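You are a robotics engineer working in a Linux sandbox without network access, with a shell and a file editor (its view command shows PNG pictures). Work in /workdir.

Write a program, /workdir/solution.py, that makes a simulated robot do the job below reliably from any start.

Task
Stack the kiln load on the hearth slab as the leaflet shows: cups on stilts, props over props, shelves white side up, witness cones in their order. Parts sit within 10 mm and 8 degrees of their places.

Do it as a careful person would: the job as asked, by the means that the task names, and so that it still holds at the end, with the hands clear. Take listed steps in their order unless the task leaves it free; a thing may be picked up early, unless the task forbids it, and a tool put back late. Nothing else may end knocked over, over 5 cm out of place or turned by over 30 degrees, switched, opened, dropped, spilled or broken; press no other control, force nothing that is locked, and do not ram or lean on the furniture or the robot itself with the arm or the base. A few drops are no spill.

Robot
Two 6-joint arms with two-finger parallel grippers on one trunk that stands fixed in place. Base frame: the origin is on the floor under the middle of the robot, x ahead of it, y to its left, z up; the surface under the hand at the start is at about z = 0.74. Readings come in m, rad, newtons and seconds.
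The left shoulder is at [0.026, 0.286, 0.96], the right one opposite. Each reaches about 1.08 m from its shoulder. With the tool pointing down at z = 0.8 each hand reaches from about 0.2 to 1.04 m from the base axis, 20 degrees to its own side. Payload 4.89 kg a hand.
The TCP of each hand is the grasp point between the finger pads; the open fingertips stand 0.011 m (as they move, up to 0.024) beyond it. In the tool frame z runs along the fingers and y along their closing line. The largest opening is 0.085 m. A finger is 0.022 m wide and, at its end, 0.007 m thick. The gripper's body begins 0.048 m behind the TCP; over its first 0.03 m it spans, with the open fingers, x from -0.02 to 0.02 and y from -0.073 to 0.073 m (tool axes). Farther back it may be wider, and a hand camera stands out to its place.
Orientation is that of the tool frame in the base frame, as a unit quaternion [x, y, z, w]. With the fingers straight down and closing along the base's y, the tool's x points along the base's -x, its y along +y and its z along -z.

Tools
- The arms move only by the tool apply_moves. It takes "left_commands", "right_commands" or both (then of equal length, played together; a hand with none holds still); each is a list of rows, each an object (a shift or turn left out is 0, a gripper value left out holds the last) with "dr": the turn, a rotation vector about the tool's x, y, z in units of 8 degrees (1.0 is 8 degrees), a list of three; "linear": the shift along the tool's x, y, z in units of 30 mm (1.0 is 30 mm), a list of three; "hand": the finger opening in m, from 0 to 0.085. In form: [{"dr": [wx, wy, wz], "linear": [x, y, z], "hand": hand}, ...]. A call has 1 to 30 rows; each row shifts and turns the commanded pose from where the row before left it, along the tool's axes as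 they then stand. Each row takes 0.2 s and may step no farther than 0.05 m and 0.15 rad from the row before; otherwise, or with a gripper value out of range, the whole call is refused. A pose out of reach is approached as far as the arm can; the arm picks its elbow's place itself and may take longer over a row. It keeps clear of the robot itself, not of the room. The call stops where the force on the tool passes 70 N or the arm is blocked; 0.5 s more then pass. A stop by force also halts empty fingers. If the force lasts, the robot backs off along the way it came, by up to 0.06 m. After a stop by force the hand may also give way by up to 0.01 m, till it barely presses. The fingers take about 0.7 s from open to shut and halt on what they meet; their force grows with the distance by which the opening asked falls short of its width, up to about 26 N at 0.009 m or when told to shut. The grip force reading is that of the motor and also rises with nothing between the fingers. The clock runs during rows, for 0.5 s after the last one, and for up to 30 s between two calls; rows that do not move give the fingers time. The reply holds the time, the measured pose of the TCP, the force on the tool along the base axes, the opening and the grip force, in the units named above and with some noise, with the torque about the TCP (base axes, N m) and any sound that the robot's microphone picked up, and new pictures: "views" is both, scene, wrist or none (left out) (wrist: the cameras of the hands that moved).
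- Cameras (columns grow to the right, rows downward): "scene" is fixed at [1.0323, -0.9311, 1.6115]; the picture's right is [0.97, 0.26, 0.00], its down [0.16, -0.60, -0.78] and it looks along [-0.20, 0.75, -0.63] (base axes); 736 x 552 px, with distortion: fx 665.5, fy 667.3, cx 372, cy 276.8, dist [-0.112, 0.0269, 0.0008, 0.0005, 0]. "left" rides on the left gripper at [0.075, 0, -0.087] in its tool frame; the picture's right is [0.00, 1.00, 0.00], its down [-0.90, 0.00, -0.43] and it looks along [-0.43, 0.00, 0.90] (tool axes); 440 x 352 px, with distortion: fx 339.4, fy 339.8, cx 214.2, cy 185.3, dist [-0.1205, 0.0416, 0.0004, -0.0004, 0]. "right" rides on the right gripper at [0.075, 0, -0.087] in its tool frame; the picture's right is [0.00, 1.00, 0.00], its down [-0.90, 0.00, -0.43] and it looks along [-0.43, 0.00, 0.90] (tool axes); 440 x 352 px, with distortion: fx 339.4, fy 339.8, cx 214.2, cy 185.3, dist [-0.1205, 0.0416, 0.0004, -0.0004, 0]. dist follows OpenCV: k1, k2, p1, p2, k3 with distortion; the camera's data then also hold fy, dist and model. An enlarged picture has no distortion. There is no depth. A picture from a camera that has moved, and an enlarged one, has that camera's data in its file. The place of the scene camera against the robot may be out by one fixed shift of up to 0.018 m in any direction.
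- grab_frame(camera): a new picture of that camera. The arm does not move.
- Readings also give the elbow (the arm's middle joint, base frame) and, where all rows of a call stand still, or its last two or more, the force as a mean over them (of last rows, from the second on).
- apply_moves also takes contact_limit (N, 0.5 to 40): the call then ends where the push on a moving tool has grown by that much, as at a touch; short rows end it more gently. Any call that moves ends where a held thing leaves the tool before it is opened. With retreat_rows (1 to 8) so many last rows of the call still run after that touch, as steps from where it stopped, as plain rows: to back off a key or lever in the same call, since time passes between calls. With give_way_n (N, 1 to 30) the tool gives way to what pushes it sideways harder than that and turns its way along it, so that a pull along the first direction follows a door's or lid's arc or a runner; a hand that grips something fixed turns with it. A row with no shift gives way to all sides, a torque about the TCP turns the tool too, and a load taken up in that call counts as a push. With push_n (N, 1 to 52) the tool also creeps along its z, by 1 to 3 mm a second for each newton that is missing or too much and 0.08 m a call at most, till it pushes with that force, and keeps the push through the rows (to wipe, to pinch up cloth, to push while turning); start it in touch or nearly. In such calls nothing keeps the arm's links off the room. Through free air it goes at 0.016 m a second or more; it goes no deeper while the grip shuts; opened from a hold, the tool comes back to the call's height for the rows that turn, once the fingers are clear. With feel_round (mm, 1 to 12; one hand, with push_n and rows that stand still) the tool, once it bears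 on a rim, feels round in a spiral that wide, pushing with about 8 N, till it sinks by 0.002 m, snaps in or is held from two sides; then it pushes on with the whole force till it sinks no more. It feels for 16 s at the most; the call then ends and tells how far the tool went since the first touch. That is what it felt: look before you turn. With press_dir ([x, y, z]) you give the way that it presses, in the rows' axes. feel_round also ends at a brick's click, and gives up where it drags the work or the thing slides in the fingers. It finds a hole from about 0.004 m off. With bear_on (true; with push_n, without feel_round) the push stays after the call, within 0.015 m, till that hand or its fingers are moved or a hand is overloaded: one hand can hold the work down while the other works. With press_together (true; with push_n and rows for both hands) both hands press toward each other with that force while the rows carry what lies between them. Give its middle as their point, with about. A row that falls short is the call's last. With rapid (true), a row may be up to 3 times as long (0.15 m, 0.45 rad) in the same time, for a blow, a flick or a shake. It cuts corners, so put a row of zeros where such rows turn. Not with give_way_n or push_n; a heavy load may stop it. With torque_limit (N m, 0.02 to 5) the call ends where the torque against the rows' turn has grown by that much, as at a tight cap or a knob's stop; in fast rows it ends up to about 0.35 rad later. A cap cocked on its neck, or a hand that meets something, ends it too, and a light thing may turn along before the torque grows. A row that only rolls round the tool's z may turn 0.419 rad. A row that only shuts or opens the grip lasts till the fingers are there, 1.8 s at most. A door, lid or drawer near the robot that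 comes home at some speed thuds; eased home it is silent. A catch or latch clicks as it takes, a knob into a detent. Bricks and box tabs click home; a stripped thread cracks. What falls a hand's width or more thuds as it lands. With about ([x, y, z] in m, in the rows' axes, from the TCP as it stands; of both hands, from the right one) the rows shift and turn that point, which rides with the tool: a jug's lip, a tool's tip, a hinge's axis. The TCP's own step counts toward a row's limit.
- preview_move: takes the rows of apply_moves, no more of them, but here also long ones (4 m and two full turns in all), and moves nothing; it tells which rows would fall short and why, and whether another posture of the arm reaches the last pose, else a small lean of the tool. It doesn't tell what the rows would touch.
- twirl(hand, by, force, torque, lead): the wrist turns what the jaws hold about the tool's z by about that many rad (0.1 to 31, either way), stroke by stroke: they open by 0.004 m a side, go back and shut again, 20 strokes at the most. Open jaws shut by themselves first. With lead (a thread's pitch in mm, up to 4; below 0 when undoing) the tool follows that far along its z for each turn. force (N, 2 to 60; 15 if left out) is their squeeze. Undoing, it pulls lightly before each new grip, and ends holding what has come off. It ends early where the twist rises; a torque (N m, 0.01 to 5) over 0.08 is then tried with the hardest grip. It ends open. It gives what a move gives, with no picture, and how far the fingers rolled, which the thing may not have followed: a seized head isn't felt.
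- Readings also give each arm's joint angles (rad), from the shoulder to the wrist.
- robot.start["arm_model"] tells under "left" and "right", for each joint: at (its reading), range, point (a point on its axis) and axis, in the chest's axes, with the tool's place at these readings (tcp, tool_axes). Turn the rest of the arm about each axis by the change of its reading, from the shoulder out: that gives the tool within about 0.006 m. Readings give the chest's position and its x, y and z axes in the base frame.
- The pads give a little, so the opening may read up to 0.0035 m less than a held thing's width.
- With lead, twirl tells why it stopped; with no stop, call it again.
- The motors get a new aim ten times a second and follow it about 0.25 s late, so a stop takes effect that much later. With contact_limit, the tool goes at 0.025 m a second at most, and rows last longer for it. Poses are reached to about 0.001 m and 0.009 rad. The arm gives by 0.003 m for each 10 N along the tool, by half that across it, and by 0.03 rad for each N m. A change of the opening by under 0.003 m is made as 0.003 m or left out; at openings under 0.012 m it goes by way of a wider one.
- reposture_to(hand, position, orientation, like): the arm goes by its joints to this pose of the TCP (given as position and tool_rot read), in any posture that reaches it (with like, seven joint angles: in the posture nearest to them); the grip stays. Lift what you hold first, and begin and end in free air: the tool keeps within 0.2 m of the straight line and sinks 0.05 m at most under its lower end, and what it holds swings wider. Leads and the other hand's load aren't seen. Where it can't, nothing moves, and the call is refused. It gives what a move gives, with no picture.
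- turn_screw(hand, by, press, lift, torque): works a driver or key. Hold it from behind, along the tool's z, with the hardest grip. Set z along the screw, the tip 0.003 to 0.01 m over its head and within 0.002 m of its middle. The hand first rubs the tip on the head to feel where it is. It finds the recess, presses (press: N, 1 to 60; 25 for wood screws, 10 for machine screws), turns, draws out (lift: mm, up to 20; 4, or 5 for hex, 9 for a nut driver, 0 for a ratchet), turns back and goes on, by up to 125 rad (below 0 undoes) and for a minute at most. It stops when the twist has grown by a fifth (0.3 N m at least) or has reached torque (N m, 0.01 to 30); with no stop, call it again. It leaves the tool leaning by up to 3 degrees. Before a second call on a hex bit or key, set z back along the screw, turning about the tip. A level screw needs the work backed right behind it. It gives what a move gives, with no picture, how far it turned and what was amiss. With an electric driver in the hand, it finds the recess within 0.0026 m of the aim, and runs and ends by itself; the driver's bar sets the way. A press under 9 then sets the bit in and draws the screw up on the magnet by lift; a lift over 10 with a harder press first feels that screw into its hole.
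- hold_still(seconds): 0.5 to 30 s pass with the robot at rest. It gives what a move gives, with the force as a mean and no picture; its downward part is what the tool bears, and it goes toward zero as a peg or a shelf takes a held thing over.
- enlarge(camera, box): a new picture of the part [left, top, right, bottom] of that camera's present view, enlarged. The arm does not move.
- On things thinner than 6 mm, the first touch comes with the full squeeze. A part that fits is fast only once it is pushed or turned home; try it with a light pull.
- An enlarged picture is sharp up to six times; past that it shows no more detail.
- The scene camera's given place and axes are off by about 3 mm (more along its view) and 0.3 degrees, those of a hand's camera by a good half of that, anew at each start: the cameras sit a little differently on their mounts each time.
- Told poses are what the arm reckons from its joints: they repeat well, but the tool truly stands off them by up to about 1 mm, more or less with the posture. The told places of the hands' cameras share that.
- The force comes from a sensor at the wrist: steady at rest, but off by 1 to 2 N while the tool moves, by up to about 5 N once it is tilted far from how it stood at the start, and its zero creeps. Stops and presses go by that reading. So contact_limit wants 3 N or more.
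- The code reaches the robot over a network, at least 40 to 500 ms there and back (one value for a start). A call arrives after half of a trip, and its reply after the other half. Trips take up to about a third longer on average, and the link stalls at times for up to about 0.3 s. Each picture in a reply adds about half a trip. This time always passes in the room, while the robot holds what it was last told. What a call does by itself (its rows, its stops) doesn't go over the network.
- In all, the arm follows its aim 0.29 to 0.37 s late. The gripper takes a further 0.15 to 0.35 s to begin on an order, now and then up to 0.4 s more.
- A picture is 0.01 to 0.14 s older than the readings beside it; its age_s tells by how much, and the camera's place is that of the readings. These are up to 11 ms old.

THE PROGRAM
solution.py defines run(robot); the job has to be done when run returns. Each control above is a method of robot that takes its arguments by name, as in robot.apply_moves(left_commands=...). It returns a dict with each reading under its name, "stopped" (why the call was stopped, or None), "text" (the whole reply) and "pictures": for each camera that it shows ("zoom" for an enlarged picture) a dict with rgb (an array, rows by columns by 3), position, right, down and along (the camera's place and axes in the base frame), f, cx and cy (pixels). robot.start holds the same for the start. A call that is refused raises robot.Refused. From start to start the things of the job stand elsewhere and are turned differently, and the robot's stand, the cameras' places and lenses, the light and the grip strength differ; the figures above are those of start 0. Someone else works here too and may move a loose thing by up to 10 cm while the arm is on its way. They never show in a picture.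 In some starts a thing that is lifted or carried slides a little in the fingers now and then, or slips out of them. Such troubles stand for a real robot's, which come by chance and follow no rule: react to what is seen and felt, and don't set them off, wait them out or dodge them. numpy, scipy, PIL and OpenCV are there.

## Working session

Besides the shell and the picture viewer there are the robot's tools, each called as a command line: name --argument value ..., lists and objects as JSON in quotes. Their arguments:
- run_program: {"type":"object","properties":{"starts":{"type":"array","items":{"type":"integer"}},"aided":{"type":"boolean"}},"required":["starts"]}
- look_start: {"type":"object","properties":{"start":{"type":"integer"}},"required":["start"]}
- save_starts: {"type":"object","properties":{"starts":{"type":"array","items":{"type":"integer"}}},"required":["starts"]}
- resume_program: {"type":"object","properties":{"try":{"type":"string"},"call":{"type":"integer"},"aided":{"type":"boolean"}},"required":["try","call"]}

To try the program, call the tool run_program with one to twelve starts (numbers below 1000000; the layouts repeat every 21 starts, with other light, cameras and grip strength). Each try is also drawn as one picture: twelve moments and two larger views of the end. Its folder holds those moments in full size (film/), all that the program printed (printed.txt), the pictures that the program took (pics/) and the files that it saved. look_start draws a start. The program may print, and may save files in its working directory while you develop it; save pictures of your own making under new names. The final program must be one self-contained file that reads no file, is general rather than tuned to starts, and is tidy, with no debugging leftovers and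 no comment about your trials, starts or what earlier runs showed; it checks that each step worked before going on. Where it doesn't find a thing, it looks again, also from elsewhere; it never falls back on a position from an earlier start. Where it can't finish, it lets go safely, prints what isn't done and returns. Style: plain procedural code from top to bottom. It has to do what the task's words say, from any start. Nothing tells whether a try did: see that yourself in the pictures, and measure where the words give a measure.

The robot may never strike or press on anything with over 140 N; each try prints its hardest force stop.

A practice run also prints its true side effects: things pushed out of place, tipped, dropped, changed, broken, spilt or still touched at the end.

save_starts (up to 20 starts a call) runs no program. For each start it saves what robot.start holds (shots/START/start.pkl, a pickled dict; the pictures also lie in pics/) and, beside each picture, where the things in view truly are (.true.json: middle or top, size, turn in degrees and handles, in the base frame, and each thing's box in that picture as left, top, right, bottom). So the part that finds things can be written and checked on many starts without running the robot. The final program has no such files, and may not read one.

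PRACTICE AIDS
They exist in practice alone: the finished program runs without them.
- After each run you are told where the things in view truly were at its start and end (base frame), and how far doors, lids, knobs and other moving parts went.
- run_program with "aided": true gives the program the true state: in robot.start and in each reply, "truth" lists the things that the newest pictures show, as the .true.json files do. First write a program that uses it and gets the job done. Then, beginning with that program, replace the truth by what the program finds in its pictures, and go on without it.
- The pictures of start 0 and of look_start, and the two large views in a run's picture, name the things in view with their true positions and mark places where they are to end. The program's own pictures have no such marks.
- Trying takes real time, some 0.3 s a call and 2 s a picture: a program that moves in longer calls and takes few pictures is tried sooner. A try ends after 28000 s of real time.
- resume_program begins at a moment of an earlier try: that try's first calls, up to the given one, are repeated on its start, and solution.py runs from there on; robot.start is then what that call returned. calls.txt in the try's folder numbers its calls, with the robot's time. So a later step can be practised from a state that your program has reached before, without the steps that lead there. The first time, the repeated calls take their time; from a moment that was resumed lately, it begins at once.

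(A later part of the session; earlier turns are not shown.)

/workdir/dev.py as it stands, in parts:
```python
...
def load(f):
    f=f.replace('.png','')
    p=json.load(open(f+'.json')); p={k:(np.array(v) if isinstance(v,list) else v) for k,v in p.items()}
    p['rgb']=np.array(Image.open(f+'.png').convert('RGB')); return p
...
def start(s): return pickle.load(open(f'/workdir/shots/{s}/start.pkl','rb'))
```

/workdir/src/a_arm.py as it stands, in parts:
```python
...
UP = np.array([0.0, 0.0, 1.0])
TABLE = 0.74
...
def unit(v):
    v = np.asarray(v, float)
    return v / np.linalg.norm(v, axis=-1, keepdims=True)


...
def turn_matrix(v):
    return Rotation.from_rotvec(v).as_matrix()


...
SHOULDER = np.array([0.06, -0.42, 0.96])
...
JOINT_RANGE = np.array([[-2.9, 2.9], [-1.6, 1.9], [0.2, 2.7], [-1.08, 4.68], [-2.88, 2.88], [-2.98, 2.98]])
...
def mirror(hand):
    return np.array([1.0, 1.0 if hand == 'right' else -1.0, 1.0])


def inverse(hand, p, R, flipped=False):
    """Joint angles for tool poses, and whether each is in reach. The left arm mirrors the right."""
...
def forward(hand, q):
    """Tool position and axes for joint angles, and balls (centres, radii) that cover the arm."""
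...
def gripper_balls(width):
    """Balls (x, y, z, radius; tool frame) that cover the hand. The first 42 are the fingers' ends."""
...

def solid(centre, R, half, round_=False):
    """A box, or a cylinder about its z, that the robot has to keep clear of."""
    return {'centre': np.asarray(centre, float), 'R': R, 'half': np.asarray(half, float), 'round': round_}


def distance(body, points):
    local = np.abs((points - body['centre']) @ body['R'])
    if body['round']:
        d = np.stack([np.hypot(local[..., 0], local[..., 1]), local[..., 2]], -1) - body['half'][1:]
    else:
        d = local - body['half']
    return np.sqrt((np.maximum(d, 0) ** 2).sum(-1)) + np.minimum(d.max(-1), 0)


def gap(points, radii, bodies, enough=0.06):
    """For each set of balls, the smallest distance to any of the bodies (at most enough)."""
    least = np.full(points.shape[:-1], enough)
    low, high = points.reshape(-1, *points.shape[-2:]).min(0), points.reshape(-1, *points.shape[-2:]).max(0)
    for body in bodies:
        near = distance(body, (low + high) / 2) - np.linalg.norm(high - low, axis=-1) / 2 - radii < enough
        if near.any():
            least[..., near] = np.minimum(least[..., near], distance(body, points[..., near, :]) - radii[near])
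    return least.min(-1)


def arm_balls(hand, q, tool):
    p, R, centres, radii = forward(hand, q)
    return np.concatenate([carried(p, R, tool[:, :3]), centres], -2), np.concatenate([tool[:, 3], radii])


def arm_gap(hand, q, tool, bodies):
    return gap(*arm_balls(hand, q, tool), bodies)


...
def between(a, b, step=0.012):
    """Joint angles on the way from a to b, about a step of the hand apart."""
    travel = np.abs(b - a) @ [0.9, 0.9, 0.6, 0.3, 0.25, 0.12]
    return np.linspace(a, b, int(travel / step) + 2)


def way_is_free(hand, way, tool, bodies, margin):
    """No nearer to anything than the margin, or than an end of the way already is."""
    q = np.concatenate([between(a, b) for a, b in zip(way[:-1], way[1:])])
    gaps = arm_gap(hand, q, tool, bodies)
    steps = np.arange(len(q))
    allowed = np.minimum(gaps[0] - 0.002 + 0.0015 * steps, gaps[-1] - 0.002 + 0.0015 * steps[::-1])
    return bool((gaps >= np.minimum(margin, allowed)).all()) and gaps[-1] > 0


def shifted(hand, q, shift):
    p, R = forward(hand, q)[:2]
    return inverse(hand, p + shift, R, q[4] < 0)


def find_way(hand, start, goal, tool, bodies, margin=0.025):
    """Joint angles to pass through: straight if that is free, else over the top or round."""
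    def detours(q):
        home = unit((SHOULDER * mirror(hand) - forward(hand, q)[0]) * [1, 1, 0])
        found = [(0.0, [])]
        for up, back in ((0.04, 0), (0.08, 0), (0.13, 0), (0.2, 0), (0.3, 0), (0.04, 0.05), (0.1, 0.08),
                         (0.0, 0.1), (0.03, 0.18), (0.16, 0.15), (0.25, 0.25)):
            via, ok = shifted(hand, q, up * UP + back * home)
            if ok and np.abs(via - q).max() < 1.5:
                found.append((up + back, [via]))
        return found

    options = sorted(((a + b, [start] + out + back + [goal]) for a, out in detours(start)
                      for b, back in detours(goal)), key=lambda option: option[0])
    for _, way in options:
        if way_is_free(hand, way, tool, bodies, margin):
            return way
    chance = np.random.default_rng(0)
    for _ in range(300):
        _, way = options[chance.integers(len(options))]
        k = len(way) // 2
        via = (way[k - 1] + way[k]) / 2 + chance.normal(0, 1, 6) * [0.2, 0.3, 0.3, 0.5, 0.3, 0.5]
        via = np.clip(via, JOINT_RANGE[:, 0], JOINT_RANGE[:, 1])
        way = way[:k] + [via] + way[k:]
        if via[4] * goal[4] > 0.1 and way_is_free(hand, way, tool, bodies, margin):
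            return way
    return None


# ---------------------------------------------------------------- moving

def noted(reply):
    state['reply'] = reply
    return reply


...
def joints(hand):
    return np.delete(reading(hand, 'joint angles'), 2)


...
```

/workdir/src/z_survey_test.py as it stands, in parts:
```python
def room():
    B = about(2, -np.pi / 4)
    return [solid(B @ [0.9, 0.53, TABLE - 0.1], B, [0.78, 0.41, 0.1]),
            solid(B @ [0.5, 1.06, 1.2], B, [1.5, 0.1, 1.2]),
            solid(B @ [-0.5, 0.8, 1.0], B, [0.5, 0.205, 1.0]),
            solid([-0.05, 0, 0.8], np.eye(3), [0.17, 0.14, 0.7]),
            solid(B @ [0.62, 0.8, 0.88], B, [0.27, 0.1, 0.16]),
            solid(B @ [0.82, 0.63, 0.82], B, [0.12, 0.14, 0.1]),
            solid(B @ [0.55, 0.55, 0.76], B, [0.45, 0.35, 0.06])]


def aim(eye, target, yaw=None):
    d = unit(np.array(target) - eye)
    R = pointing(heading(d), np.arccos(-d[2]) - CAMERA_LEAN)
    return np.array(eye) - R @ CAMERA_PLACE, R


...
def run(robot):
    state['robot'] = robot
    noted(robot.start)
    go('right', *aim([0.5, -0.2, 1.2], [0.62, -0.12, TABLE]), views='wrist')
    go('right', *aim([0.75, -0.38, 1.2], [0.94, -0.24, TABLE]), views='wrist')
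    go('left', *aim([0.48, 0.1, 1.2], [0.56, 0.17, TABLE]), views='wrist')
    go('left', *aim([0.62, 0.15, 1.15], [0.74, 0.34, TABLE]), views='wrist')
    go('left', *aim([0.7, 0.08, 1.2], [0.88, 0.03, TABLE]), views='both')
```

View /workdir/tmp/m.png

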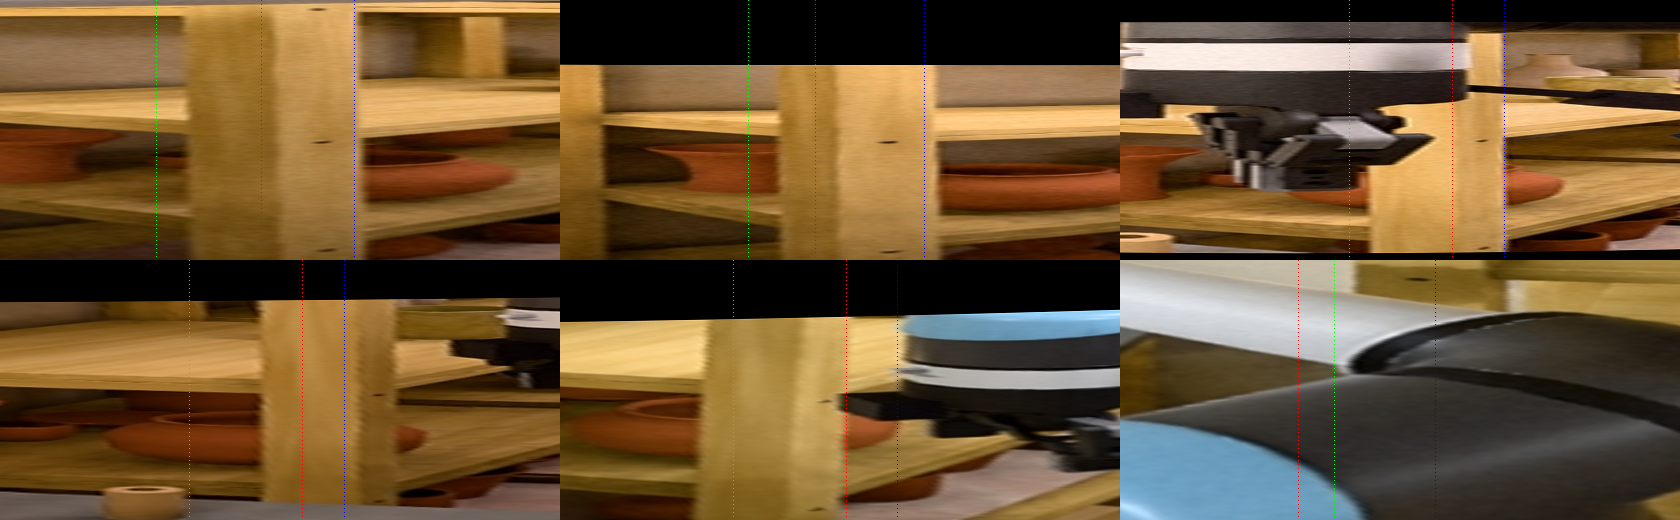

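```bash
cd /workdir; python3 - <<'EOF'
s=open('src/a_arm.py').read()
a=s.index('def solid('); b=s.index('def distance(')
s=s[:a]+'''def solid(centre, R, half, round_=False, margin=0.025):
    """A box, or a cylinder about its z, that the robot passes no nearer than the margin."""
    return {'centre': np.asarray(centre, float), 'R': R, 'half': np.asarray(half, float),
            'round': round_, 'margin': margin}


'''+s[b:]
a=s.index('def gap('); b=s.index('def arm_balls(')
s=s[:a]+'''def gaps(points, radii, bodies, enough=0.04):
    """For each set of balls, the smallest distance to each of the bodies (at most enough)."""
    least = np.full(points.shape[:-2] + (len(bodies),), enough)
    sets = points.reshape(-1, *points.shape[-2:])
    low, high = sets.min(0), sets.max(0)
    middle, spread = (low + high) / 2, np.linalg.norm(high - low, axis=-1) / 2 + radii
    for k, body in enumerate(bodies):
        near = distance(body, middle) - spread < enough
        if near.any():
            least[..., k] = np.minimum(enough, (distance(body, points[..., near, :]) - radii[near]).min(-1))
    return least


'''+s[b:]
s=s.replace('''    return gap(*arm_balls(hand, q, tool), bodies)
''','''    return gaps(*arm_balls(hand, q, tool), bodies).min(-1)
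''')
a=s.index('def way_is_free('); b=s.index('def shifted(')
s=s[:a]+s[b:]
a=s.index('def find_way('); b=s.index('# ---------------------------------------------------------------- moving')
s=s[:a]+'''def find_way(hand, start, goal, tool, bodies):
    """Joint angles to pass through: straight if that is free, else over the top or round.

    The way comes no nearer to a body than its margin, or than one of the way's ends already is.
    """
    ends = gaps(*arm_balls(hand, np.array([start, goal]), tool), bodies)
    if ends[1].min() <= 0:
        return None
    allowed = np.minimum([body['margin'] for body in bodies], ends.min(0) - 0.002)

    def free(a, b):
        return bool((gaps(*arm_balls(hand, between(a, b), tool), bodies) >= allowed).all())

    def detours(q):
        home = unit((SHOULDER * mirror(hand) - forward(hand, q)[0]) * [1, 1, 0])
        inward = np.array([0, -mirror(hand)[1], 0]) * -1
        found = [(0.0, [])]
        for up, back, aside in ((0.03, 0, 0), (0.06, 0, 0), (0.1, 0, 0), (0.15, 0, 0), (0.22, 0, 0), (0.3, 0, 0),
                                (0.04, 0.05, 0), (0.1, 0.08, 0), (0, 0.1, 0), (0.03, 0.18, 0), (0.17, 0.15, 0),
                                (0.25, 0.25, 0), (0, 0, 0.06), (0.05, 0, 0.06), (0.12, 0, 0.08), (0.1, 0.1, 0.1)):
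            via, ok = shifted(hand, q, up * UP + back * home + aside * inward)
            if ok and np.abs(via - q).max() < 1.5 and free(q, via):
                found.append((up + back + aside, [via]))
        return found

    if free(start, goal):
        return [start, goal]
    outs, backs = detours(start), detours(goal)
    options = sorted(((a + b, [start] + out, back + [goal]) for a, out in outs for b, back in backs),
                     key=lambda option: option[0])
    for _, out, back in options[1:]:
        if free(out[-1], back[0]):
            return out + back
    chance = np.random.default_rng(0)
    for _ in range(300):
        _, out, back = options[chance.integers(len(options))]
        via = (out[-1] + back[0]) / 2 + chance.normal(0, 1, 6) * [0.2, 0.3, 0.3, 0.5, 0.3, 0.5]
        via = np.clip(via, JOINT_RANGE[:, 0], JOINT_RANGE[:, 1])
        if via[4] * goal[4] > 0.1 and free(out[-1], via) and free(via, back[0]):
            return out + [via] + back
    return None


'''+s[b:]
s=s.replace("inward = np.array([0, -mirror(hand)[1], 0]) * -1","inward = mirror(hand) * [0, 1, 0]")
open('src/a_arm.py','w').write(s)
s=open('src/z_survey_test.py').read()
s=s.replace("solid(B @ [-0.5, 0.8, 1.0], B, [0.5, 0.205, 1.0])","solid(B @ [-0.51, 0.8, 1.0], B, [0.5, 0.2, 1.0], margin=.012)")
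s=s.replace("aim([0.62, 0.15, 1.15], [0.74, 0.34, TABLE])","aim([0.62, 0.12, 1.15], [0.74, 0.34, TABLE])")
open('src/z_survey_test.py','w').write(s)
EOF
cat src/a_arm.py src/z_survey_test.py > solution.py
cat > fake.py <<'EOF'
import solution as S, pickle, time, numpy as np
np.set_printoptions(precision=3,suppress=True,linewidth=200)
from scipy.spatial.transform import Rotation
class Fake:
    def __init__(s,d): s.start=d; s.r=dict(d)
    def apply_moves(s,views=None,**k):
        for h in S.HANDS:
            if h+'_commands' in k:
                p=np.array(s.r[h+'_position']);R=Rotation.from_quat(s.r[h+'_tool_rot']).as_matrix()
                for row in k[h+'_commands']:
                    p=p+R@np.array(row['linear'])*.03; R=R@S.turn_matrix(np.array(row['dr'])*np.radians(8))
                q,ok=S.inverse(h,p,R); s.r=dict(s.r)
                s.r[h+'_position']=p; s.r[h+'_tool_rot']=Rotation.from_matrix(R).as_quat(); s.r[h+'_joint angles']=np.insert(q,2,0)
                print(h,len(k[h+'_commands']),p,q,S.arm_gap(h,q,S.gripper_balls(.085),S.room()))
        return s.r
for s in (0,42,18,11,5):
    t=time.time(); d=pickle.load(open(f'shots/{s}/start.pkl','rb')); S.noted(d); print('start gap',S.arm_gap('left',S.joints('left'),S.gripper_balls(.085),S.room()),S.joints('left'))
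    S.run(Fake(d)); print(time.time()-t)
EOF
python3 fake.py
```

```text
start gap 0.025118702641389663 [ 0.25  -0.134  1.957  1.82   1.569  0.25 ]
right 7 [ 0.552 -0.166  1.103] [ 0.254  0.192  1.432  1.492  1.616 -0.331] 0.04
right 10 [ 0.813 -0.334  1.115] [-0.07   0.63   0.809  1.463  1.551 -0.705] 0.04
left 8 [0.521 0.136 1.099] [0.221 0.125 1.531 1.528 1.397 0.929] 0.04
left 6 [0.66  0.194 1.071] [0.189 0.326 1.383 1.741 1.671 1.259] 0.03934066715693611
left 13 [0.767 0.061 1.109] [0.299 0.86  0.402 1.205 1.569 0.028] 0.04
0.02459120750427246
start gap 0.02661788564011041 [ 0.098 -0.3    2.098  1.799  1.571  0.098]
right 7 [ 0.552 -0.166  1.103] [ 0.254  0.192  1.432  1.492  1.616 -0.331] 0.04
right 10 [ 0.813 -0.334  1.115] [-0.07   0.63   0.809  1.463  1.551 -0.705] 0.04
left 12 [0.521 0.136 1.099] [0.221 0.125 1.531 1.528 1.397 0.929] 0.04
left 6 [0.66  0.194 1.071] [0.189 0.326 1.383 1.741 1.671 1.259] 0.03934066715693611
left 13 [0.767 0.061 1.109] [0.299 0.86  0.402 1.205 1.569 0.028] 0.04
0.07460427284240723
start gap 0.021565148341220468 [ 0.202 -0.162  2.068  1.904  1.571  0.202]
right 7 [ 0.552 -0.166  1.103] [ 0.254  0.192  1.432  1.492  1.616 -0.331] 0.04
right 10 [ 0.813 -0.334  1.115] [-0.07   0.63   0.809  1.463  1.551 -0.705] 0.04
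left 12 [0.521 0.136 1.099] [0.221 0.125 1.531 1.528 1.397 0.929] 0.04
left 6 [0.66  0.194 1.071] [0.189 0.326 1.383 1.741 1.671 1.259] 0.03934066715693611
left 13 [0.767 0.061 1.109] [0.299 0.86  0.402 1.205 1.569 0.028] 0.04
0.07032656669616699
start gap 0.0046058598015191535 [0.161 0.01  1.778 1.791 1.571 0.161]
right 7 [ 0.552 -0.166  1.103] [ 0.254  0.192  1.432  1.492  1.616 -0.331] 0.04
right 10 [ 0.813 -0.334  1.115] [-0.07   0.63   0.809  1.463  1.551 -0.705] 0.04
left 8 [0.521 0.136 1.099] [0.221 0.125 1.531 1.528 1.397 0.929] 0.04
left 6 [0.66  0.194 1.071] [0.189 0.326 1.383 1.741 1.671 1.259] 0.03934066715693611
left 13 [0.767 0.061 1.109] [0.299 0.86  0.402 1.205 1.569 0.028] 0.04
0.022079944610595703
start gap 0.017312279588166196 [0.122 0.393 1.407 1.799 1.571 0.122]
right 7 [ 0.552 -0.166  1.103] [ 0.254  0.192  1.432  1.492  1.616 -0.331] 0.04
right 10 [ 0.813 -0.334  1.115] [-0.07   0.63   0.809  1.463  1.551 -0.705] 0.04
left 8 [0.521 0.136 1.099] [0.221 0.125 1.531 1.528 1.397 0.929] 0.04
left 6 [0.66  0.194 1.071] [0.189 0.326 1.383 1.741 1.671 1.259] 0.03934066715693611
left 13 [0.767 0.061 1.109] [0.299 0.86  0.402 1.205 1.569 0.028] 0.04
0.022335052490234375
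```

run_program --starts '[0,1,2,3,4,5,6,7,8,9,10]'

```text
start 0: the program ran to its end; ended at 13 s after 5 calls; force stops 0; side effects: none; picture: runs/009_start0/film.png
truly, at the start (base frame, m): hearth slab middle [0.806, 0.039, 0.755], turned -46.0 degrees; tall kiln prop middle [0.677, 0.266, 0.772], turned 133.0 degrees; short kiln prop middle [0.731, 0.203, 0.765], turned 157.0 degrees; tall kiln prop middle [0.745, 0.379, 0.772], turned 122.0 degrees; short kiln prop middle [0.671, 0.178, 0.765], turned 41.0 degrees; tall kiln prop middle [0.566, 0.27, 0.772], turned 167.0 degrees; short kiln prop middle [0.673, -0.029, 0.765], turned 67.0 degrees; kiln stilt middle [0.627, 0.126, 0.746], turned -160.0 degrees; chalky espresso cup middle [0.648, 0.346, 0.761], turned 104.0 degrees; kiln stilt middle [0.539, 0.092, 0.746], turned 114.0 degrees; chalky espresso cup middle [0.744, -0.095, 0.761], turned -66.0 degrees; kiln shelf middle [0.994, -0.11, 0.826], turned 135.0 degrees; kiln shelf middle [1.028, -0.144, 0.826], turned 135.0 degrees; cone holder middle [0.572, -0.092, 0.746], turned 107.0 degrees; witness cone middle [0.936, -0.315, 0.76], turned 172.0 degrees; witness cone middle [0.832, -0.219, 0.76], turned -96.0 degrees
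truly, at the end (base frame, m): hearth slab middle [0.806, 0.039, 0.755], turned -46.0 degrees; tall kiln prop middle [0.677, 0.266, 0.772], turned 133.0 degrees; short kiln prop middle [0.731, 0.203, 0.765], turned 157.0 degrees; tall kiln prop middle [0.745, 0.379, 0.772], turned 122.0 degrees; short kiln prop middle [0.671, 0.178, 0.765], turned 41.0 degrees; short kiln prop middle [0.673, -0.029, 0.765], turned 67.0 degrees; kiln stilt middle [0.627, 0.126, 0.746], turned -160.0 degrees; chalky espresso cup middle [0.648, 0.346, 0.761], turned 104.0 degrees; kiln stilt middle [0.539, 0.092, 0.746], turned 114.0 degrees; chalky espresso cup middle [0.744, -0.095, 0.761], turned -66.0 degrees; kiln shelf middle [0.994, -0.11, 0.826], turned 135.0 degrees; kiln shelf middle [1.028, -0.144, 0.826], turned 135.0 degrees; cone holder middle [0.572, -0.092, 0.746], turned 107.0 degrees; witness cone middle [0.936, -0.315, 0.76], turned 172.0 degrees; witness cone middle [0.832, -0.219, 0.76], turned -96.0 degrees; witness cone middle [0.899, -0.148, 0.76], turned -175.0 degrees

start 1: the program ran to its end; ended at 16 s after 5 calls; force stops 0; side effects: none; picture: runs/009_start1/film.png
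truly, at the start (base frame, m): hearth slab middle [0.808, 0.07, 0.755], turned -44.0 degrees; tall kiln prop middle [0.558, -0.005, 0.772], turned -55.0 degrees; short kiln prop middle [0.755, 0.332, 0.765], turned -37.0 degrees; tall kiln prop middle [0.705, 0.229, 0.772], turned -94.0 degrees; short kiln prop middle [0.674, 0.111, 0.765], turned 48.0 degrees; tall kiln prop middle [0.554, 0.084, 0.772], turned 84.0 degrees; short kiln prop middle [0.475, 0.166, 0.765], turned -167.0 degrees; kiln stilt middle [0.525, 0.203, 0.746], turned 1.0 degrees; chalky espresso cup middle [0.581, -0.083, 0.761], turned -105.0 degrees; kiln stilt middle [0.655, 0.17, 0.746], turned -57.0 degrees; chalky espresso cup middle [0.674, 0.322, 0.761], turned -97.0 degrees; kiln shelf middle [1.001, -0.109, 0.826], turned 135.0 degrees; kiln shelf middle [1.036, -0.142, 0.826], turned 135.0 degrees; cone holder middle [0.753, -0.081, 0.746], turned -81.0 degrees; witness cone middle [0.742, -0.249, 0.76], turned -102.0 degrees; witness cone middle [0.872, -0.108, 0.76], turned -25.0 degrees
truly, at the end (base frame, m): hearth slab middle [0.808, 0.07, 0.755], turned -44.0 degrees; short kiln prop middle [0.755, 0.332, 0.765], turned -37.0 degrees; tall kiln prop middle [0.705, 0.229, 0.772], turned -94.0 degrees; short kiln prop middle [0.674, 0.111, 0.765], turned 48.0 degrees; tall kiln prop middle [0.554, 0.084, 0.772], turned 84.0 degrees; short kiln prop middle [0.475, 0.166, 0.765], turned -167.0 degrees; kiln stilt middle [0.525, 0.203, 0.746], turned 1.0 degrees; chalky espresso cup middle [0.581, -0.083, 0.761], turned -105.0 degrees; kiln stilt middle [0.655, 0.17, 0.746], turned -57.0 degrees; chalky espresso cup middle [0.674, 0.322, 0.761], turned -97.0 degrees;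 kiln shelf middle [1.001, -0.109, 0.826], turned 135.0 degrees; kiln shelf middle [1.036, -0.142, 0.826], turned 135.0 degrees; cone holder middle [0.753, -0.081, 0.746], turned -81.0 degrees; witness cone middle [0.742, -0.249, 0.76], turned -102.0 degrees; witness cone middle [0.872, -0.108, 0.76], turned -25.0 degrees; witness cone middle [0.685, -0.113, 0.76], turned 99.0 degrees

start 2: the program ran to its end; ended at 15 s after 5 calls; force stops 0; side effects: none; picture: runs/009_start2/film.png
truly, at the start (base frame, m): hearth slab middle [0.806, 0.028, 0.755], turned -45.0 degrees; tall kiln prop middle [0.622, 0.166, 0.772], turned 143.0 degrees; short kiln prop middle [0.526, 0.031, 0.765], turned 160.0 degrees; tall kiln prop middle [0.569, 0.065, 0.772], turned 151.0 degrees; short kiln prop middle [0.586, 0.006, 0.765], turned 112.0 degrees; tall kiln prop middle [0.745, 0.164, 0.772], turned -58.0 degrees; kiln stilt middle [0.707, -0.126, 0.746], turned -7.0 degrees; chalky espresso cup middle [0.661, 0.079, 0.761], turned -151.0 degrees; kiln stilt middle [0.616, 0.251, 0.746], turned 117.0 degrees; chalky espresso cup middle [0.552, 0.193, 0.761], turned 72.0 degrees; kiln shelf middle [1.043, -0.117, 0.826], turned 135.0 degrees; kiln shelf middle [1.08, -0.147, 0.826], turned 135.0 degrees; cone holder middle [0.644, -0.044, 0.746], turned -138.0 degrees; witness cone middle [0.882, -0.083, 0.76], turned -79.0 degrees; witness cone middle [0.962, -0.28, 0.76], turned 108.0 degrees; witness cone middle [0.768, -0.152, 0.76], turned 14.0 degrees
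truly, at the end (base frame, m): hearth slab middle [0.806, 0.028, 0.755], turned -45.0 degrees; tall kiln prop middle [0.622, 0.166, 0.772], turned 143.0 degrees; tall kiln prop middle [0.745, 0.164, 0.772], turned -58.0 degrees; kiln stilt middle [0.707, -0.126, 0.746], turned -7.0 degrees; chalky espresso cup middle [0.661, 0.079, 0.761], turned -151.0 degrees; kiln stilt middle [0.616, 0.251, 0.746], turned 117.0 degrees; kiln shelf middle [1.043, -0.117, 0.826], turned 135.0 degrees; kiln shelf middle [1.08, -0.147, 0.826], turned 135.0 degrees; cone holder middle [0.644, -0.044, 0.746], turned -138.0 degrees; witness cone middle [0.882, -0.083, 0.76], turned -79.0 degrees; witness cone middle [0.962, -0.28, 0.76], turned 108.0 degrees; witness cone middle [0.768, -0.152, 0.76], turned 14.0 degrees; terracotta salt dish middle [0.966, -0.039, 0.751], turned -107.0 degrees; kiln load leaflet middle [0.947, 0.202, 0.873], turned -44.0 degrees; cone block middle [0.863, -0.184, 0.746], turned -45.0 degrees; black thumb nut middle [0.979, -0.389, 0.747], turned -45.0 degrees

start 3: the program ran to its end; ended at 14 s after 5 calls; force stops 0; side effects: none; picture: runs/009_start3/film.png
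truly, at the start (base frame, m): hearth slab middle [0.778, 0.062, 0.755], turned -50.0 degrees; tall kiln prop middle [0.771, -0.18, 0.772], turned -128.0 degrees; short kiln prop middle [0.738, 0.236, 0.765], turned -29.0 degrees; tall kiln prop middle [0.531, 0.185, 0.772], turned 127.0 degrees; short kiln prop middle [0.552, -0.038, 0.765], turned -147.0 degrees; tall kiln prop middle [0.662, 0.297, 0.772], turned -83.0 degrees; short kiln prop middle [0.632, 0.197, 0.765], turned -107.0 degrees; kiln stilt middle [0.747, 0.336, 0.746], turned 34.0 degrees; chalky espresso cup middle [0.572, 0.046, 0.761], turned 17.0 degrees; kiln stilt middle [0.45, 0.062, 0.746], turned 84.0 degrees; chalky espresso cup middle [0.567, 0.244, 0.761], turned -97.0 degrees; kiln shelf middle [0.999, -0.14, 0.826], turned 0.0 degrees; kiln shelf middle [1.025, -0.181, 0.826], turned 0.0 degrees; cone holder middle [0.682, -0.103, 0.746], turned -120.0 degrees; witness cone middle [0.878, -0.069, 0.76], turned 161.0 degrees; witness cone middle [0.93, -0.039, 0.76], turned -172.0 degrees
truly, at the end (base frame, m): hearth slab middle [0.778, 0.062, 0.755], turned -50.0 degrees; tall kiln prop middle [0.771, -0.18, 0.772], turned -128.0 degrees; short kiln prop middle [0.738, 0.236, 0.765], turned -29.0 degrees; short kiln prop middle [0.552, -0.038, 0.765], turned -147.0 degrees; kiln stilt middle [0.747, 0.336, 0.746], turned 34.0 degrees; chalky espresso cup middle [0.572, 0.046, 0.761], turned 17.0 degrees; kiln stilt middle [0.45, 0.062, 0.746], turned 84.0 degrees; kiln shelf middle [0.999, -0.14, 0.826], turned 0.0 degrees; kiln shelf middle [1.025, -0.181, 0.826], turned 0.0 degrees; cone holder middle [0.682, -0.103, 0.746], turned -120.0 degrees; witness cone middle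 [0.878, -0.069, 0.76], turned 161.0 degrees; witness cone middle [0.93, -0.039, 0.76], turned -172.0 degrees; witness cone middle [0.81, -0.23, 0.76], turned -114.0 degrees; terracotta salt dish middle [0.808, -0.346, 0.751], turned -119.0 degrees; kiln load leaflet middle [0.985, 0.187, 0.873], turned -43.0 degrees; cone block middle [0.863, -0.184, 0.746], turned -45.0 degrees

start 4: the program ran to its end; ended at 13 s after 5 calls; force stops 0; side effects: none; picture: runs/009_start4/film.png
truly, at the start (base frame, m): hearth slab middle [0.802, 0.042, 0.755], turned -127.0 degrees; tall kiln prop middle [0.784, 0.44, 0.772], turned -132.0 degrees; short kiln prop middle [0.685, 0.115, 0.765], turned -20.0 degrees; tall kiln prop middle [0.797, 0.35, 0.772], turned -100.0 degrees; short kiln prop middle [0.625, 0.054, 0.765], turned 131.0 degrees; tall kiln prop middle [0.742, 0.272, 0.772], turned 28.0 degrees; short kiln prop middle [0.554, 0.161, 0.765], turned -14.0 degrees; kiln stilt middle [0.69, 0.19, 0.746], turned 35.0 degrees; chalky espresso cup middle [0.508, 0.212, 0.761], turned 102.0 degrees; kiln stilt middle [0.472, 0.046, 0.746], turned 81.0 degrees; chalky espresso cup middle [0.572, -0.004, 0.761], turned -160.0 degrees; kiln shelf middle [1.03, -0.139, 0.826], turned 0.0 degrees; kiln shelf middle [1.044, -0.186, 0.826], turned 0.0 degrees; cone holder middle [0.594, -0.1, 0.746], turned 21.0 degrees; witness cone middle [0.759, -0.154, 0.76], turned 62.0 degrees; witness cone middle [0.87, -0.105, 0.76], turned -146.0 degrees
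truly, at the end (base frame, m): hearth slab middle [0.802, 0.042, 0.755], turned -127.0 degrees; tall kiln prop middle [0.784, 0.44, 0.772], turned -132.0 degrees; short kiln prop middle [0.685, 0.115, 0.765], turned -20.0 degrees; tall kiln prop middle [0.797, 0.35, 0.772], turned -100.0 degrees; short kiln prop middle [0.625, 0.054, 0.765], turned 131.0 degrees; tall kiln prop middle [0.742, 0.272, 0.772], turned 28.0 degrees; kiln stilt middle [0.69, 0.19, 0.746], turned 35.0 degrees; chalky espresso cup middle [0.508, 0.212, 0.761], turned 102.0 degrees; kiln shelf middle [1.03, -0.139, 0.826], turned 0.0 degrees; kiln shelf middle [1.044, -0.186, 0.826], turned 0.0 degrees; cone holder middle [0.594, -0.1, 0.746], turned 21.0 degrees; witness cone middle [0.759, -0.154, 0.76], turned 62.0 degrees; witness cone middle [0.87, -0.105, 0.76], turned -146.0 degrees; witness cone middle [0.724, -0.186, 0.76], turned 176.0 degrees; terracotta salt dish middle [0.786, -0.274, 0.751], turned 106.0 degrees; kiln load leaflet middle [1.007, 0.157, 0.873], turned -47.0 degrees

start 5: the program ran to its end; ended at 13 s after 5 calls; force stops 0; side effects: none; picture: runs/009_start5/film.png
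truly, at the start (base frame, m): hearth slab middle [0.816, 0.065, 0.755], turned -43.0 degrees; tall kiln prop middle [0.503, 0.031, 0.772], turned -40.0 degrees; short kiln prop middle [0.592, 0.139, 0.765], turned -169.0 degrees; tall kiln prop middle [0.666, 0.313, 0.772], turned -6.0 degrees; short kiln prop middle [0.615, -0.106, 0.765], turned 133.0 degrees; tall kiln prop middle [0.752, 0.417, 0.772], turned 179.0 degrees; short kiln prop middle [0.581, -0.036, 0.765], turned -143.0 degrees; kiln stilt middle [0.658, 0.03, 0.746], turned 87.0 degrees; chalky espresso cup middle [0.578, 0.317, 0.761], turned 36.0 degrees; kiln stilt middle [0.679, 0.174, 0.746], turned 111.0 degrees; chalky espresso cup middle [0.553, 0.207, 0.761], turned -58.0 degrees; kiln shelf middle [0.992, -0.116, 0.826], turned 135.0 degrees; kiln shelf middle [1.027, -0.149, 0.826], turned 135.0 degrees; cone holder middle [0.725, -0.094, 0.746], turned -74.0 degrees; witness cone middle [0.821, -0.219, 0.76], turned -172.0 degrees; witness cone middle [1.033, -0.264, 0.76], turned -162.0 degrees
truly, at the end (base frame, m): hearth slab middle [0.816, 0.065, 0.755], turned -43.0 degrees; tall kiln prop middle [0.503, 0.031, 0.772], turned -40.0 degrees; tall kiln prop middle [0.666, 0.313, 0.772], turned -6.0 degrees; short kiln prop middle [0.615, -0.106, 0.765], turned 133.0 degrees; short kiln prop middle [0.581, -0.036, 0.765], turned -143.0 degrees; kiln stilt middle [0.658, 0.03, 0.746], turned 87.0 degrees; kiln stilt middle [0.679, 0.174, 0.746], turned 111.0 degrees; kiln shelf middle [0.992, -0.116, 0.826], turned 135.0 degrees; kiln shelf middle [1.027, -0.149, 0.826], turned 135.0 degrees; cone holder middle [0.725, -0.094, 0.746], turned -74.0 degrees; witness cone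 middle [0.821, -0.219, 0.76], turned -172.0 degrees; witness cone middle [1.033, -0.264, 0.76], turned -162.0 degrees; witness cone middle [0.945, -0.263, 0.76], turned 110.0 degrees; terracotta salt dish middle [0.703, -0.259, 0.751], turned 119.0 degrees; kiln load leaflet middle [0.975, 0.197, 0.873], turned -45.0 degrees; cone block middle [0.863, -0.184, 0.746], turned -45.0 degrees

start 6: the program ran to its end; ended at 15 s after 5 calls; force stops 0; side effects: none; picture: runs/009_start6/film.png
truly, at the start (base frame, m): hearth slab middle [0.78, 0.004, 0.755], turned -43.0 degrees; tall kiln prop middle [0.626, 0.163, 0.772], turned -13.0 degrees; short kiln prop middle [0.651, 0.114, 0.765], turned 136.0 degrees; tall kiln prop middle [0.686, 0.347, 0.772], turned -56.0 degrees; short kiln prop middle [0.516, -0.085, 0.765], turned 43.0 degrees; tall kiln prop middle [0.741, 0.142, 0.772], turned 57.0 degrees; short kiln prop middle [0.675, 0.219, 0.765], turned -75.0 degrees; kiln stilt middle [0.532, -0.004, 0.746], turned 175.0 degrees; chalky espresso cup middle [0.566, 0.108, 0.761], turned 38.0 degrees; kiln stilt middle [0.569, 0.253, 0.746], turned -167.0 degrees; chalky espresso cup middle [0.52, 0.178, 0.761], turned -71.0 degrees; kiln shelf middle [1.018, -0.108, 0.826], turned 135.0 degrees; kiln shelf middle [1.047, -0.146, 0.826], turned 135.0 degrees; cone holder middle [0.771, -0.209, 0.746], turned -112.0 degrees; witness cone middle [0.891, -0.12, 0.76], turned -68.0 degrees; witness cone middle [1.079, -0.209, 0.76], turned 57.0 degrees
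truly, at the end (base frame, m): hearth slab middle [0.78, 0.004, 0.755], turned -43.0 degrees; tall kiln prop middle [0.626, 0.163, 0.772], turned -13.0 degrees; short kiln prop middle [0.651, 0.114, 0.765], turned 136.0 degrees; tall kiln prop middle [0.686, 0.347, 0.772], turned -56.0 degrees; short kiln prop middle [0.516, -0.085, 0.765], turned 43.0 degrees; tall kiln prop middle [0.741, 0.142, 0.772], turned 57.0 degrees; short kiln prop middle [0.675, 0.219, 0.765], turned -75.0 degrees; kiln stilt middle [0.532, -0.004, 0.746], turned 175.0 degrees; chalky espresso cup middle [0.566, 0.108, 0.761], turned 38.0 degrees; kiln stilt middle [0.569, 0.253, 0.746], turned -167.0 degrees; chalky espresso cup middle [0.52, 0.178, 0.761], turned -71.0 degrees; kiln shelf middle [1.018, -0.108, 0.826], turned 135.0 degrees; kiln shelf middle [1.047, -0.146, 0.826], turned 135.0 degrees; cone holder middle [0.771, -0.209, 0.746], turned -112.0 degrees; witness cone middle [0.891, -0.12, 0.76], turned -68.0 degrees; witness cone middle [1.079, -0.209, 0.76], turned 57.0 degrees

start 7: the program ran to its end; ended at 14 s after 5 calls; force stops 0; side effects: none; picture: runs/009_start7/film.png
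truly, at the start (base frame, m): hearth slab middle [0.806, 0.029, 0.755], turned -45.0 degrees; tall kiln prop middle [0.695, 0.103, 0.772], turned -145.0 degrees; short kiln prop middle [0.723, -0.079, 0.765], turned -160.0 degrees; tall kiln prop middle [0.52, 0.139, 0.772], turned 48.0 degrees; short kiln prop middle [0.624, 0.024, 0.765], turned -161.0 degrees; tall kiln prop middle [0.636, 0.257, 0.772], turned 30.0 degrees; short kiln prop middle [0.767, 0.186, 0.765], turned -90.0 degrees; kiln stilt middle [0.591, 0.087, 0.746], turned 65.0 degrees; chalky espresso cup middle [0.59, 0.188, 0.761], turned 118.0 degrees; kiln stilt middle [0.712, 0.385, 0.746], turned 121.0 degrees; chalky espresso cup middle [0.636, -0.076, 0.761], turned -38.0 degrees; kiln shelf middle [1.002, -0.124, 0.826], turned 135.0 degrees; kiln shelf middle [1.033, -0.161, 0.826], turned 135.0 degrees; cone holder middle [0.672, -0.151, 0.746], turned -136.0 degrees; witness cone middle [0.95, -0.248, 0.76], turned 109.0 degrees; witness cone middle [0.728, 0.162, 0.76], turned 89.0 degrees
truly, at the end (base frame, m): hearth slab middle [0.806, 0.029, 0.755], turned -45.0 degrees; tall kiln prop middle [0.695, 0.103, 0.772], turned -145.0 degrees; short kiln prop middle [0.723, -0.079, 0.765], turned -160.0 degrees; tall kiln prop middle [0.52, 0.139, 0.772], turned 48.0 degrees; short kiln prop middle [0.624, 0.024, 0.765], turned -161.0 degrees; tall kiln prop middle [0.636, 0.257, 0.772], turned 30.0 degrees; short kiln prop middle [0.767, 0.186, 0.765], turned -90.0 degrees; chalky espresso cup middle [0.59, 0.188, 0.761], turned 118.0 degrees; kiln stilt middle [0.712, 0.385, 0.746], turned 121.0 degrees; chalky espresso cup middle [0.636, -0.076, 0.761], turned -38.0 degrees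; kiln shelf middle [1.002, -0.124, 0.826], turned 135.0 degrees; kiln shelf middle [1.033, -0.161, 0.826], turned 135.0 degrees; cone holder middle [0.672, -0.151, 0.746], turned -136.0 degrees; witness cone middle [0.95, -0.248, 0.76], turned 109.0 degrees; witness cone middle [0.728, 0.162, 0.76], turned 89.0 degrees; witness cone middle [0.923, -0.295, 0.76], turned 117.0 degrees

start 8: the program ran to its end; ended at 14 s after 5 calls; force stops 0; side effects: none; picture: runs/009_start8/film.png
truly, at the start (base frame, m): hearth slab middle [0.815, 0.066, 0.755], turned -43.0 degrees; tall kiln prop middle [0.695, -0.019, 0.772], turned -31.0 degrees; short kiln prop middle [0.685, 0.213, 0.765], turned 16.0 degrees; tall kiln prop middle [0.641, 0.184, 0.772], turned -143.0 degrees; short kiln prop middle [0.609, 0.266, 0.765], turned 43.0 degrees; tall kiln prop middle [0.575, 0.137, 0.772], turned 61.0 degrees; short kiln prop middle [0.709, 0.289, 0.765], turned 82.0 degrees; kiln stilt middle [0.484, 0.009, 0.746], turned -141.0 degrees; chalky espresso cup middle [0.631, 0.078, 0.761], turned 132.0 degrees; kiln stilt middle [0.749, 0.372, 0.746], turned -68.0 degrees; chalky espresso cup middle [0.559, 0.044, 0.761], turned 23.0 degrees; kiln shelf middle [1.024, -0.115, 0.826], turned 135.0 degrees; kiln shelf middle [1.058, -0.148, 0.826], turned 135.0 degrees; cone holder middle [0.589, -0.063, 0.746], turned -128.0 degrees; witness cone middle [0.902, -0.046, 0.76], turned -109.0 degrees; witness cone middle [0.777, -0.177, 0.76], turned -137.0 degrees
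truly, at the end (base frame, m): hearth slab middle [0.815, 0.066, 0.755], turned -43.0 degrees; tall kiln prop middle [0.695, -0.019, 0.772], turned -31.0 degrees; short kiln prop middle [0.685, 0.213, 0.765], turned 16.0 degrees; short kiln prop middle [0.709, 0.289, 0.765], turned 82.0 degrees; kiln stilt middle [0.484, 0.009, 0.746], turned -141.0 degrees; chalky espresso cup middle [0.631, 0.078, 0.761], turned 132.0 degrees; kiln stilt middle [0.749, 0.372, 0.746], turned -68.0 degrees; kiln shelf middle [1.024, -0.115, 0.826], turned 135.0 degrees; kiln shelf middle [1.058, -0.148, 0.826], turned 135.0 degrees; cone holder middle [0.589, -0.063, 0.746], turned -128.0 degrees; witness cone middle [0.902, -0.046, 0.76], turned -109.0 degrees; witness cone middle [0.777, -0.177, 0.76], turned -137.0 degrees; witness cone middle [0.831, -0.279, 0.76], turned -145.0 degrees; terracotta salt dish middle [0.729, -0.263, 0.751], turned -3.0 degrees; kiln load leaflet middle [0.975, 0.197, 0.873], turned -45.0 degrees; cone block middle [0.863, -0.184, 0.746], turned -45.0 degrees

start 9: the program ran to its end; ended at 13 s after 5 calls; force stops 0; side effects: none; picture: runs/009_start9/film.png
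truly, at the start (base frame, m): hearth slab middle [0.775, 0.064, 0.755], turned -43.0 degrees; tall kiln prop middle [0.62, 0.164, 0.772], turned -143.0 degrees; short kiln prop middle [0.588, 0.292, 0.765], turned -40.0 degrees; tall kiln prop middle [0.719, 0.345, 0.772], turned -106.0 degrees; short kiln prop middle [0.419, 0.052, 0.765], turned 72.0 degrees; tall kiln prop middle [0.688, 0.19, 0.772], turned -83.0 degrees; short kiln prop middle [0.666, 0.373, 0.765], turned -44.0 degrees; kiln stilt middle [0.521, 0.106, 0.746], turned -119.0 degrees; chalky espresso cup middle [0.636, -0.01, 0.761], turned 37.0 degrees; kiln stilt middle [0.711, -0.082, 0.746], turned -86.0 degrees; chalky espresso cup middle [0.472, 0.188, 0.761], turned -147.0 degrees; kiln shelf middle [1.014, -0.116, 0.826], turned 0.0 degrees; kiln shelf middle [1.049, -0.15, 0.826], turned 0.0 degrees; cone holder middle [0.638, -0.126, 0.746], turned -92.0 degrees; witness cone middle [0.898, -0.139, 0.76], turned -95.0 degrees; witness cone middle [0.886, -0.045, 0.76], turned 80.0 degrees
truly, at the end (base frame, m): hearth slab middle [0.775, 0.064, 0.755], turned -43.0 degrees; tall kiln prop middle [0.62, 0.164, 0.772], turned -143.0 degrees; tall kiln prop middle [0.719, 0.345, 0.772], turned -106.0 degrees; short kiln prop middle [0.419, 0.052, 0.765], turned 72.0 degrees; tall kiln prop middle [0.688, 0.19, 0.772], turned -83.0 degrees; kiln stilt middle [0.521, 0.106, 0.746], turned -119.0 degrees; chalky espresso cup middle [0.636, -0.01, 0.761], turned 37.0 degrees; kiln stilt middle [0.711, -0.082, 0.746], turned -86.0 degrees; chalky espresso cup middle [0.472, 0.188, 0.761], turned -147.0 degrees; kiln shelf middle [1.014, -0.116, 0.826], turned 0.0 degrees; kiln shelf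 middle [1.049, -0.15, 0.826], turned 0.0 degrees; cone holder middle [0.638, -0.126, 0.746], turned -92.0 degrees; witness cone middle [0.898, -0.139, 0.76], turned -95.0 degrees; witness cone middle [0.886, -0.045, 0.76], turned 80.0 degrees; witness cone middle [0.86, -0.345, 0.76], turned -97.0 degrees; terracotta salt dish middle [0.773, -0.201, 0.751], turned 98.0 degrees

start 10: the program ran to its end; ended at 15 s after 5 calls; force stops 0; side effects: none; picture: runs/009_start10/film.png
truly, at the start (base frame, m): hearth slab middle [0.796, 0.033, 0.755], turned -50.0 degrees; tall kiln prop middle [0.628, 0.131, 0.772], turned -115.0 degrees; short kiln prop middle [0.692, 0.162, 0.765], turned 148.0 degrees; tall kiln prop middle [0.683, 0.221, 0.772], turned 37.0 degrees; short kiln prop middle [0.475, 0.08, 0.765], turned -61.0 degrees; tall kiln prop middle [0.723, 0.315, 0.772], turned 152.0 degrees; short kiln prop middle [0.558, 0.129, 0.765], turned 19.0 degrees; kiln stilt middle [0.65, -0.021, 0.746], turned 18.0 degrees; chalky espresso cup middle [0.538, -0.022, 0.761], turned 79.0 degrees; kiln stilt middle [0.604, 0.218, 0.746], turned 168.0 degrees; chalky espresso cup middle [0.633, 0.35, 0.761], turned 163.0 degrees; kiln shelf middle [0.942, -0.061, 0.826], turned 135.0 degrees; kiln shelf middle [0.97, -0.1, 0.826], turned 135.0 degrees; cone holder middle [0.735, -0.246, 0.746], turned 88.0 degrees; witness cone middle [0.623, -0.118, 0.76], turned -129.0 degrees; witness cone middle [0.649, -0.141, 0.76], turned 179.0 degrees
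truly, at the end (base frame, m): hearth slab middle [0.796, 0.033, 0.755], turned -50.0 degrees; short kiln prop middle [0.692, 0.162, 0.765], turned 148.0 degrees; tall kiln prop middle [0.683, 0.221, 0.772], turned 37.0 degrees; short kiln prop middle [0.475, 0.08, 0.765], turned -61.0 degrees; tall kiln prop middle [0.723, 0.315, 0.772], turned 152.0 degrees; short kiln prop middle [0.558, 0.129, 0.765], turned 19.0 degrees; kiln stilt middle [0.65, -0.021, 0.746], turned 18.0 degrees; chalky espresso cup middle [0.538, -0.022, 0.761], turned 79.0 degrees; kiln shelf middle [0.942, -0.061, 0.826], turned 135.0 degrees; kiln shelf middle [0.97, -0.1, 0.826], turned 135.0 degrees; cone holder middle [0.735, -0.246, 0.746], turned 88.0 degrees; witness cone middle [0.623, -0.118, 0.76], turned -129.0 degrees; witness cone middle [0.649, -0.141, 0.76], turned 179.0 degrees; witness cone middle [0.59, 0.047, 0.76], turned 28.0 degrees; terracotta salt dish middle [0.824, -0.305, 0.751], turned 59.0 degrees; kiln load leaflet middle [0.967, 0.204, 0.873], turned -42.0 degrees
```

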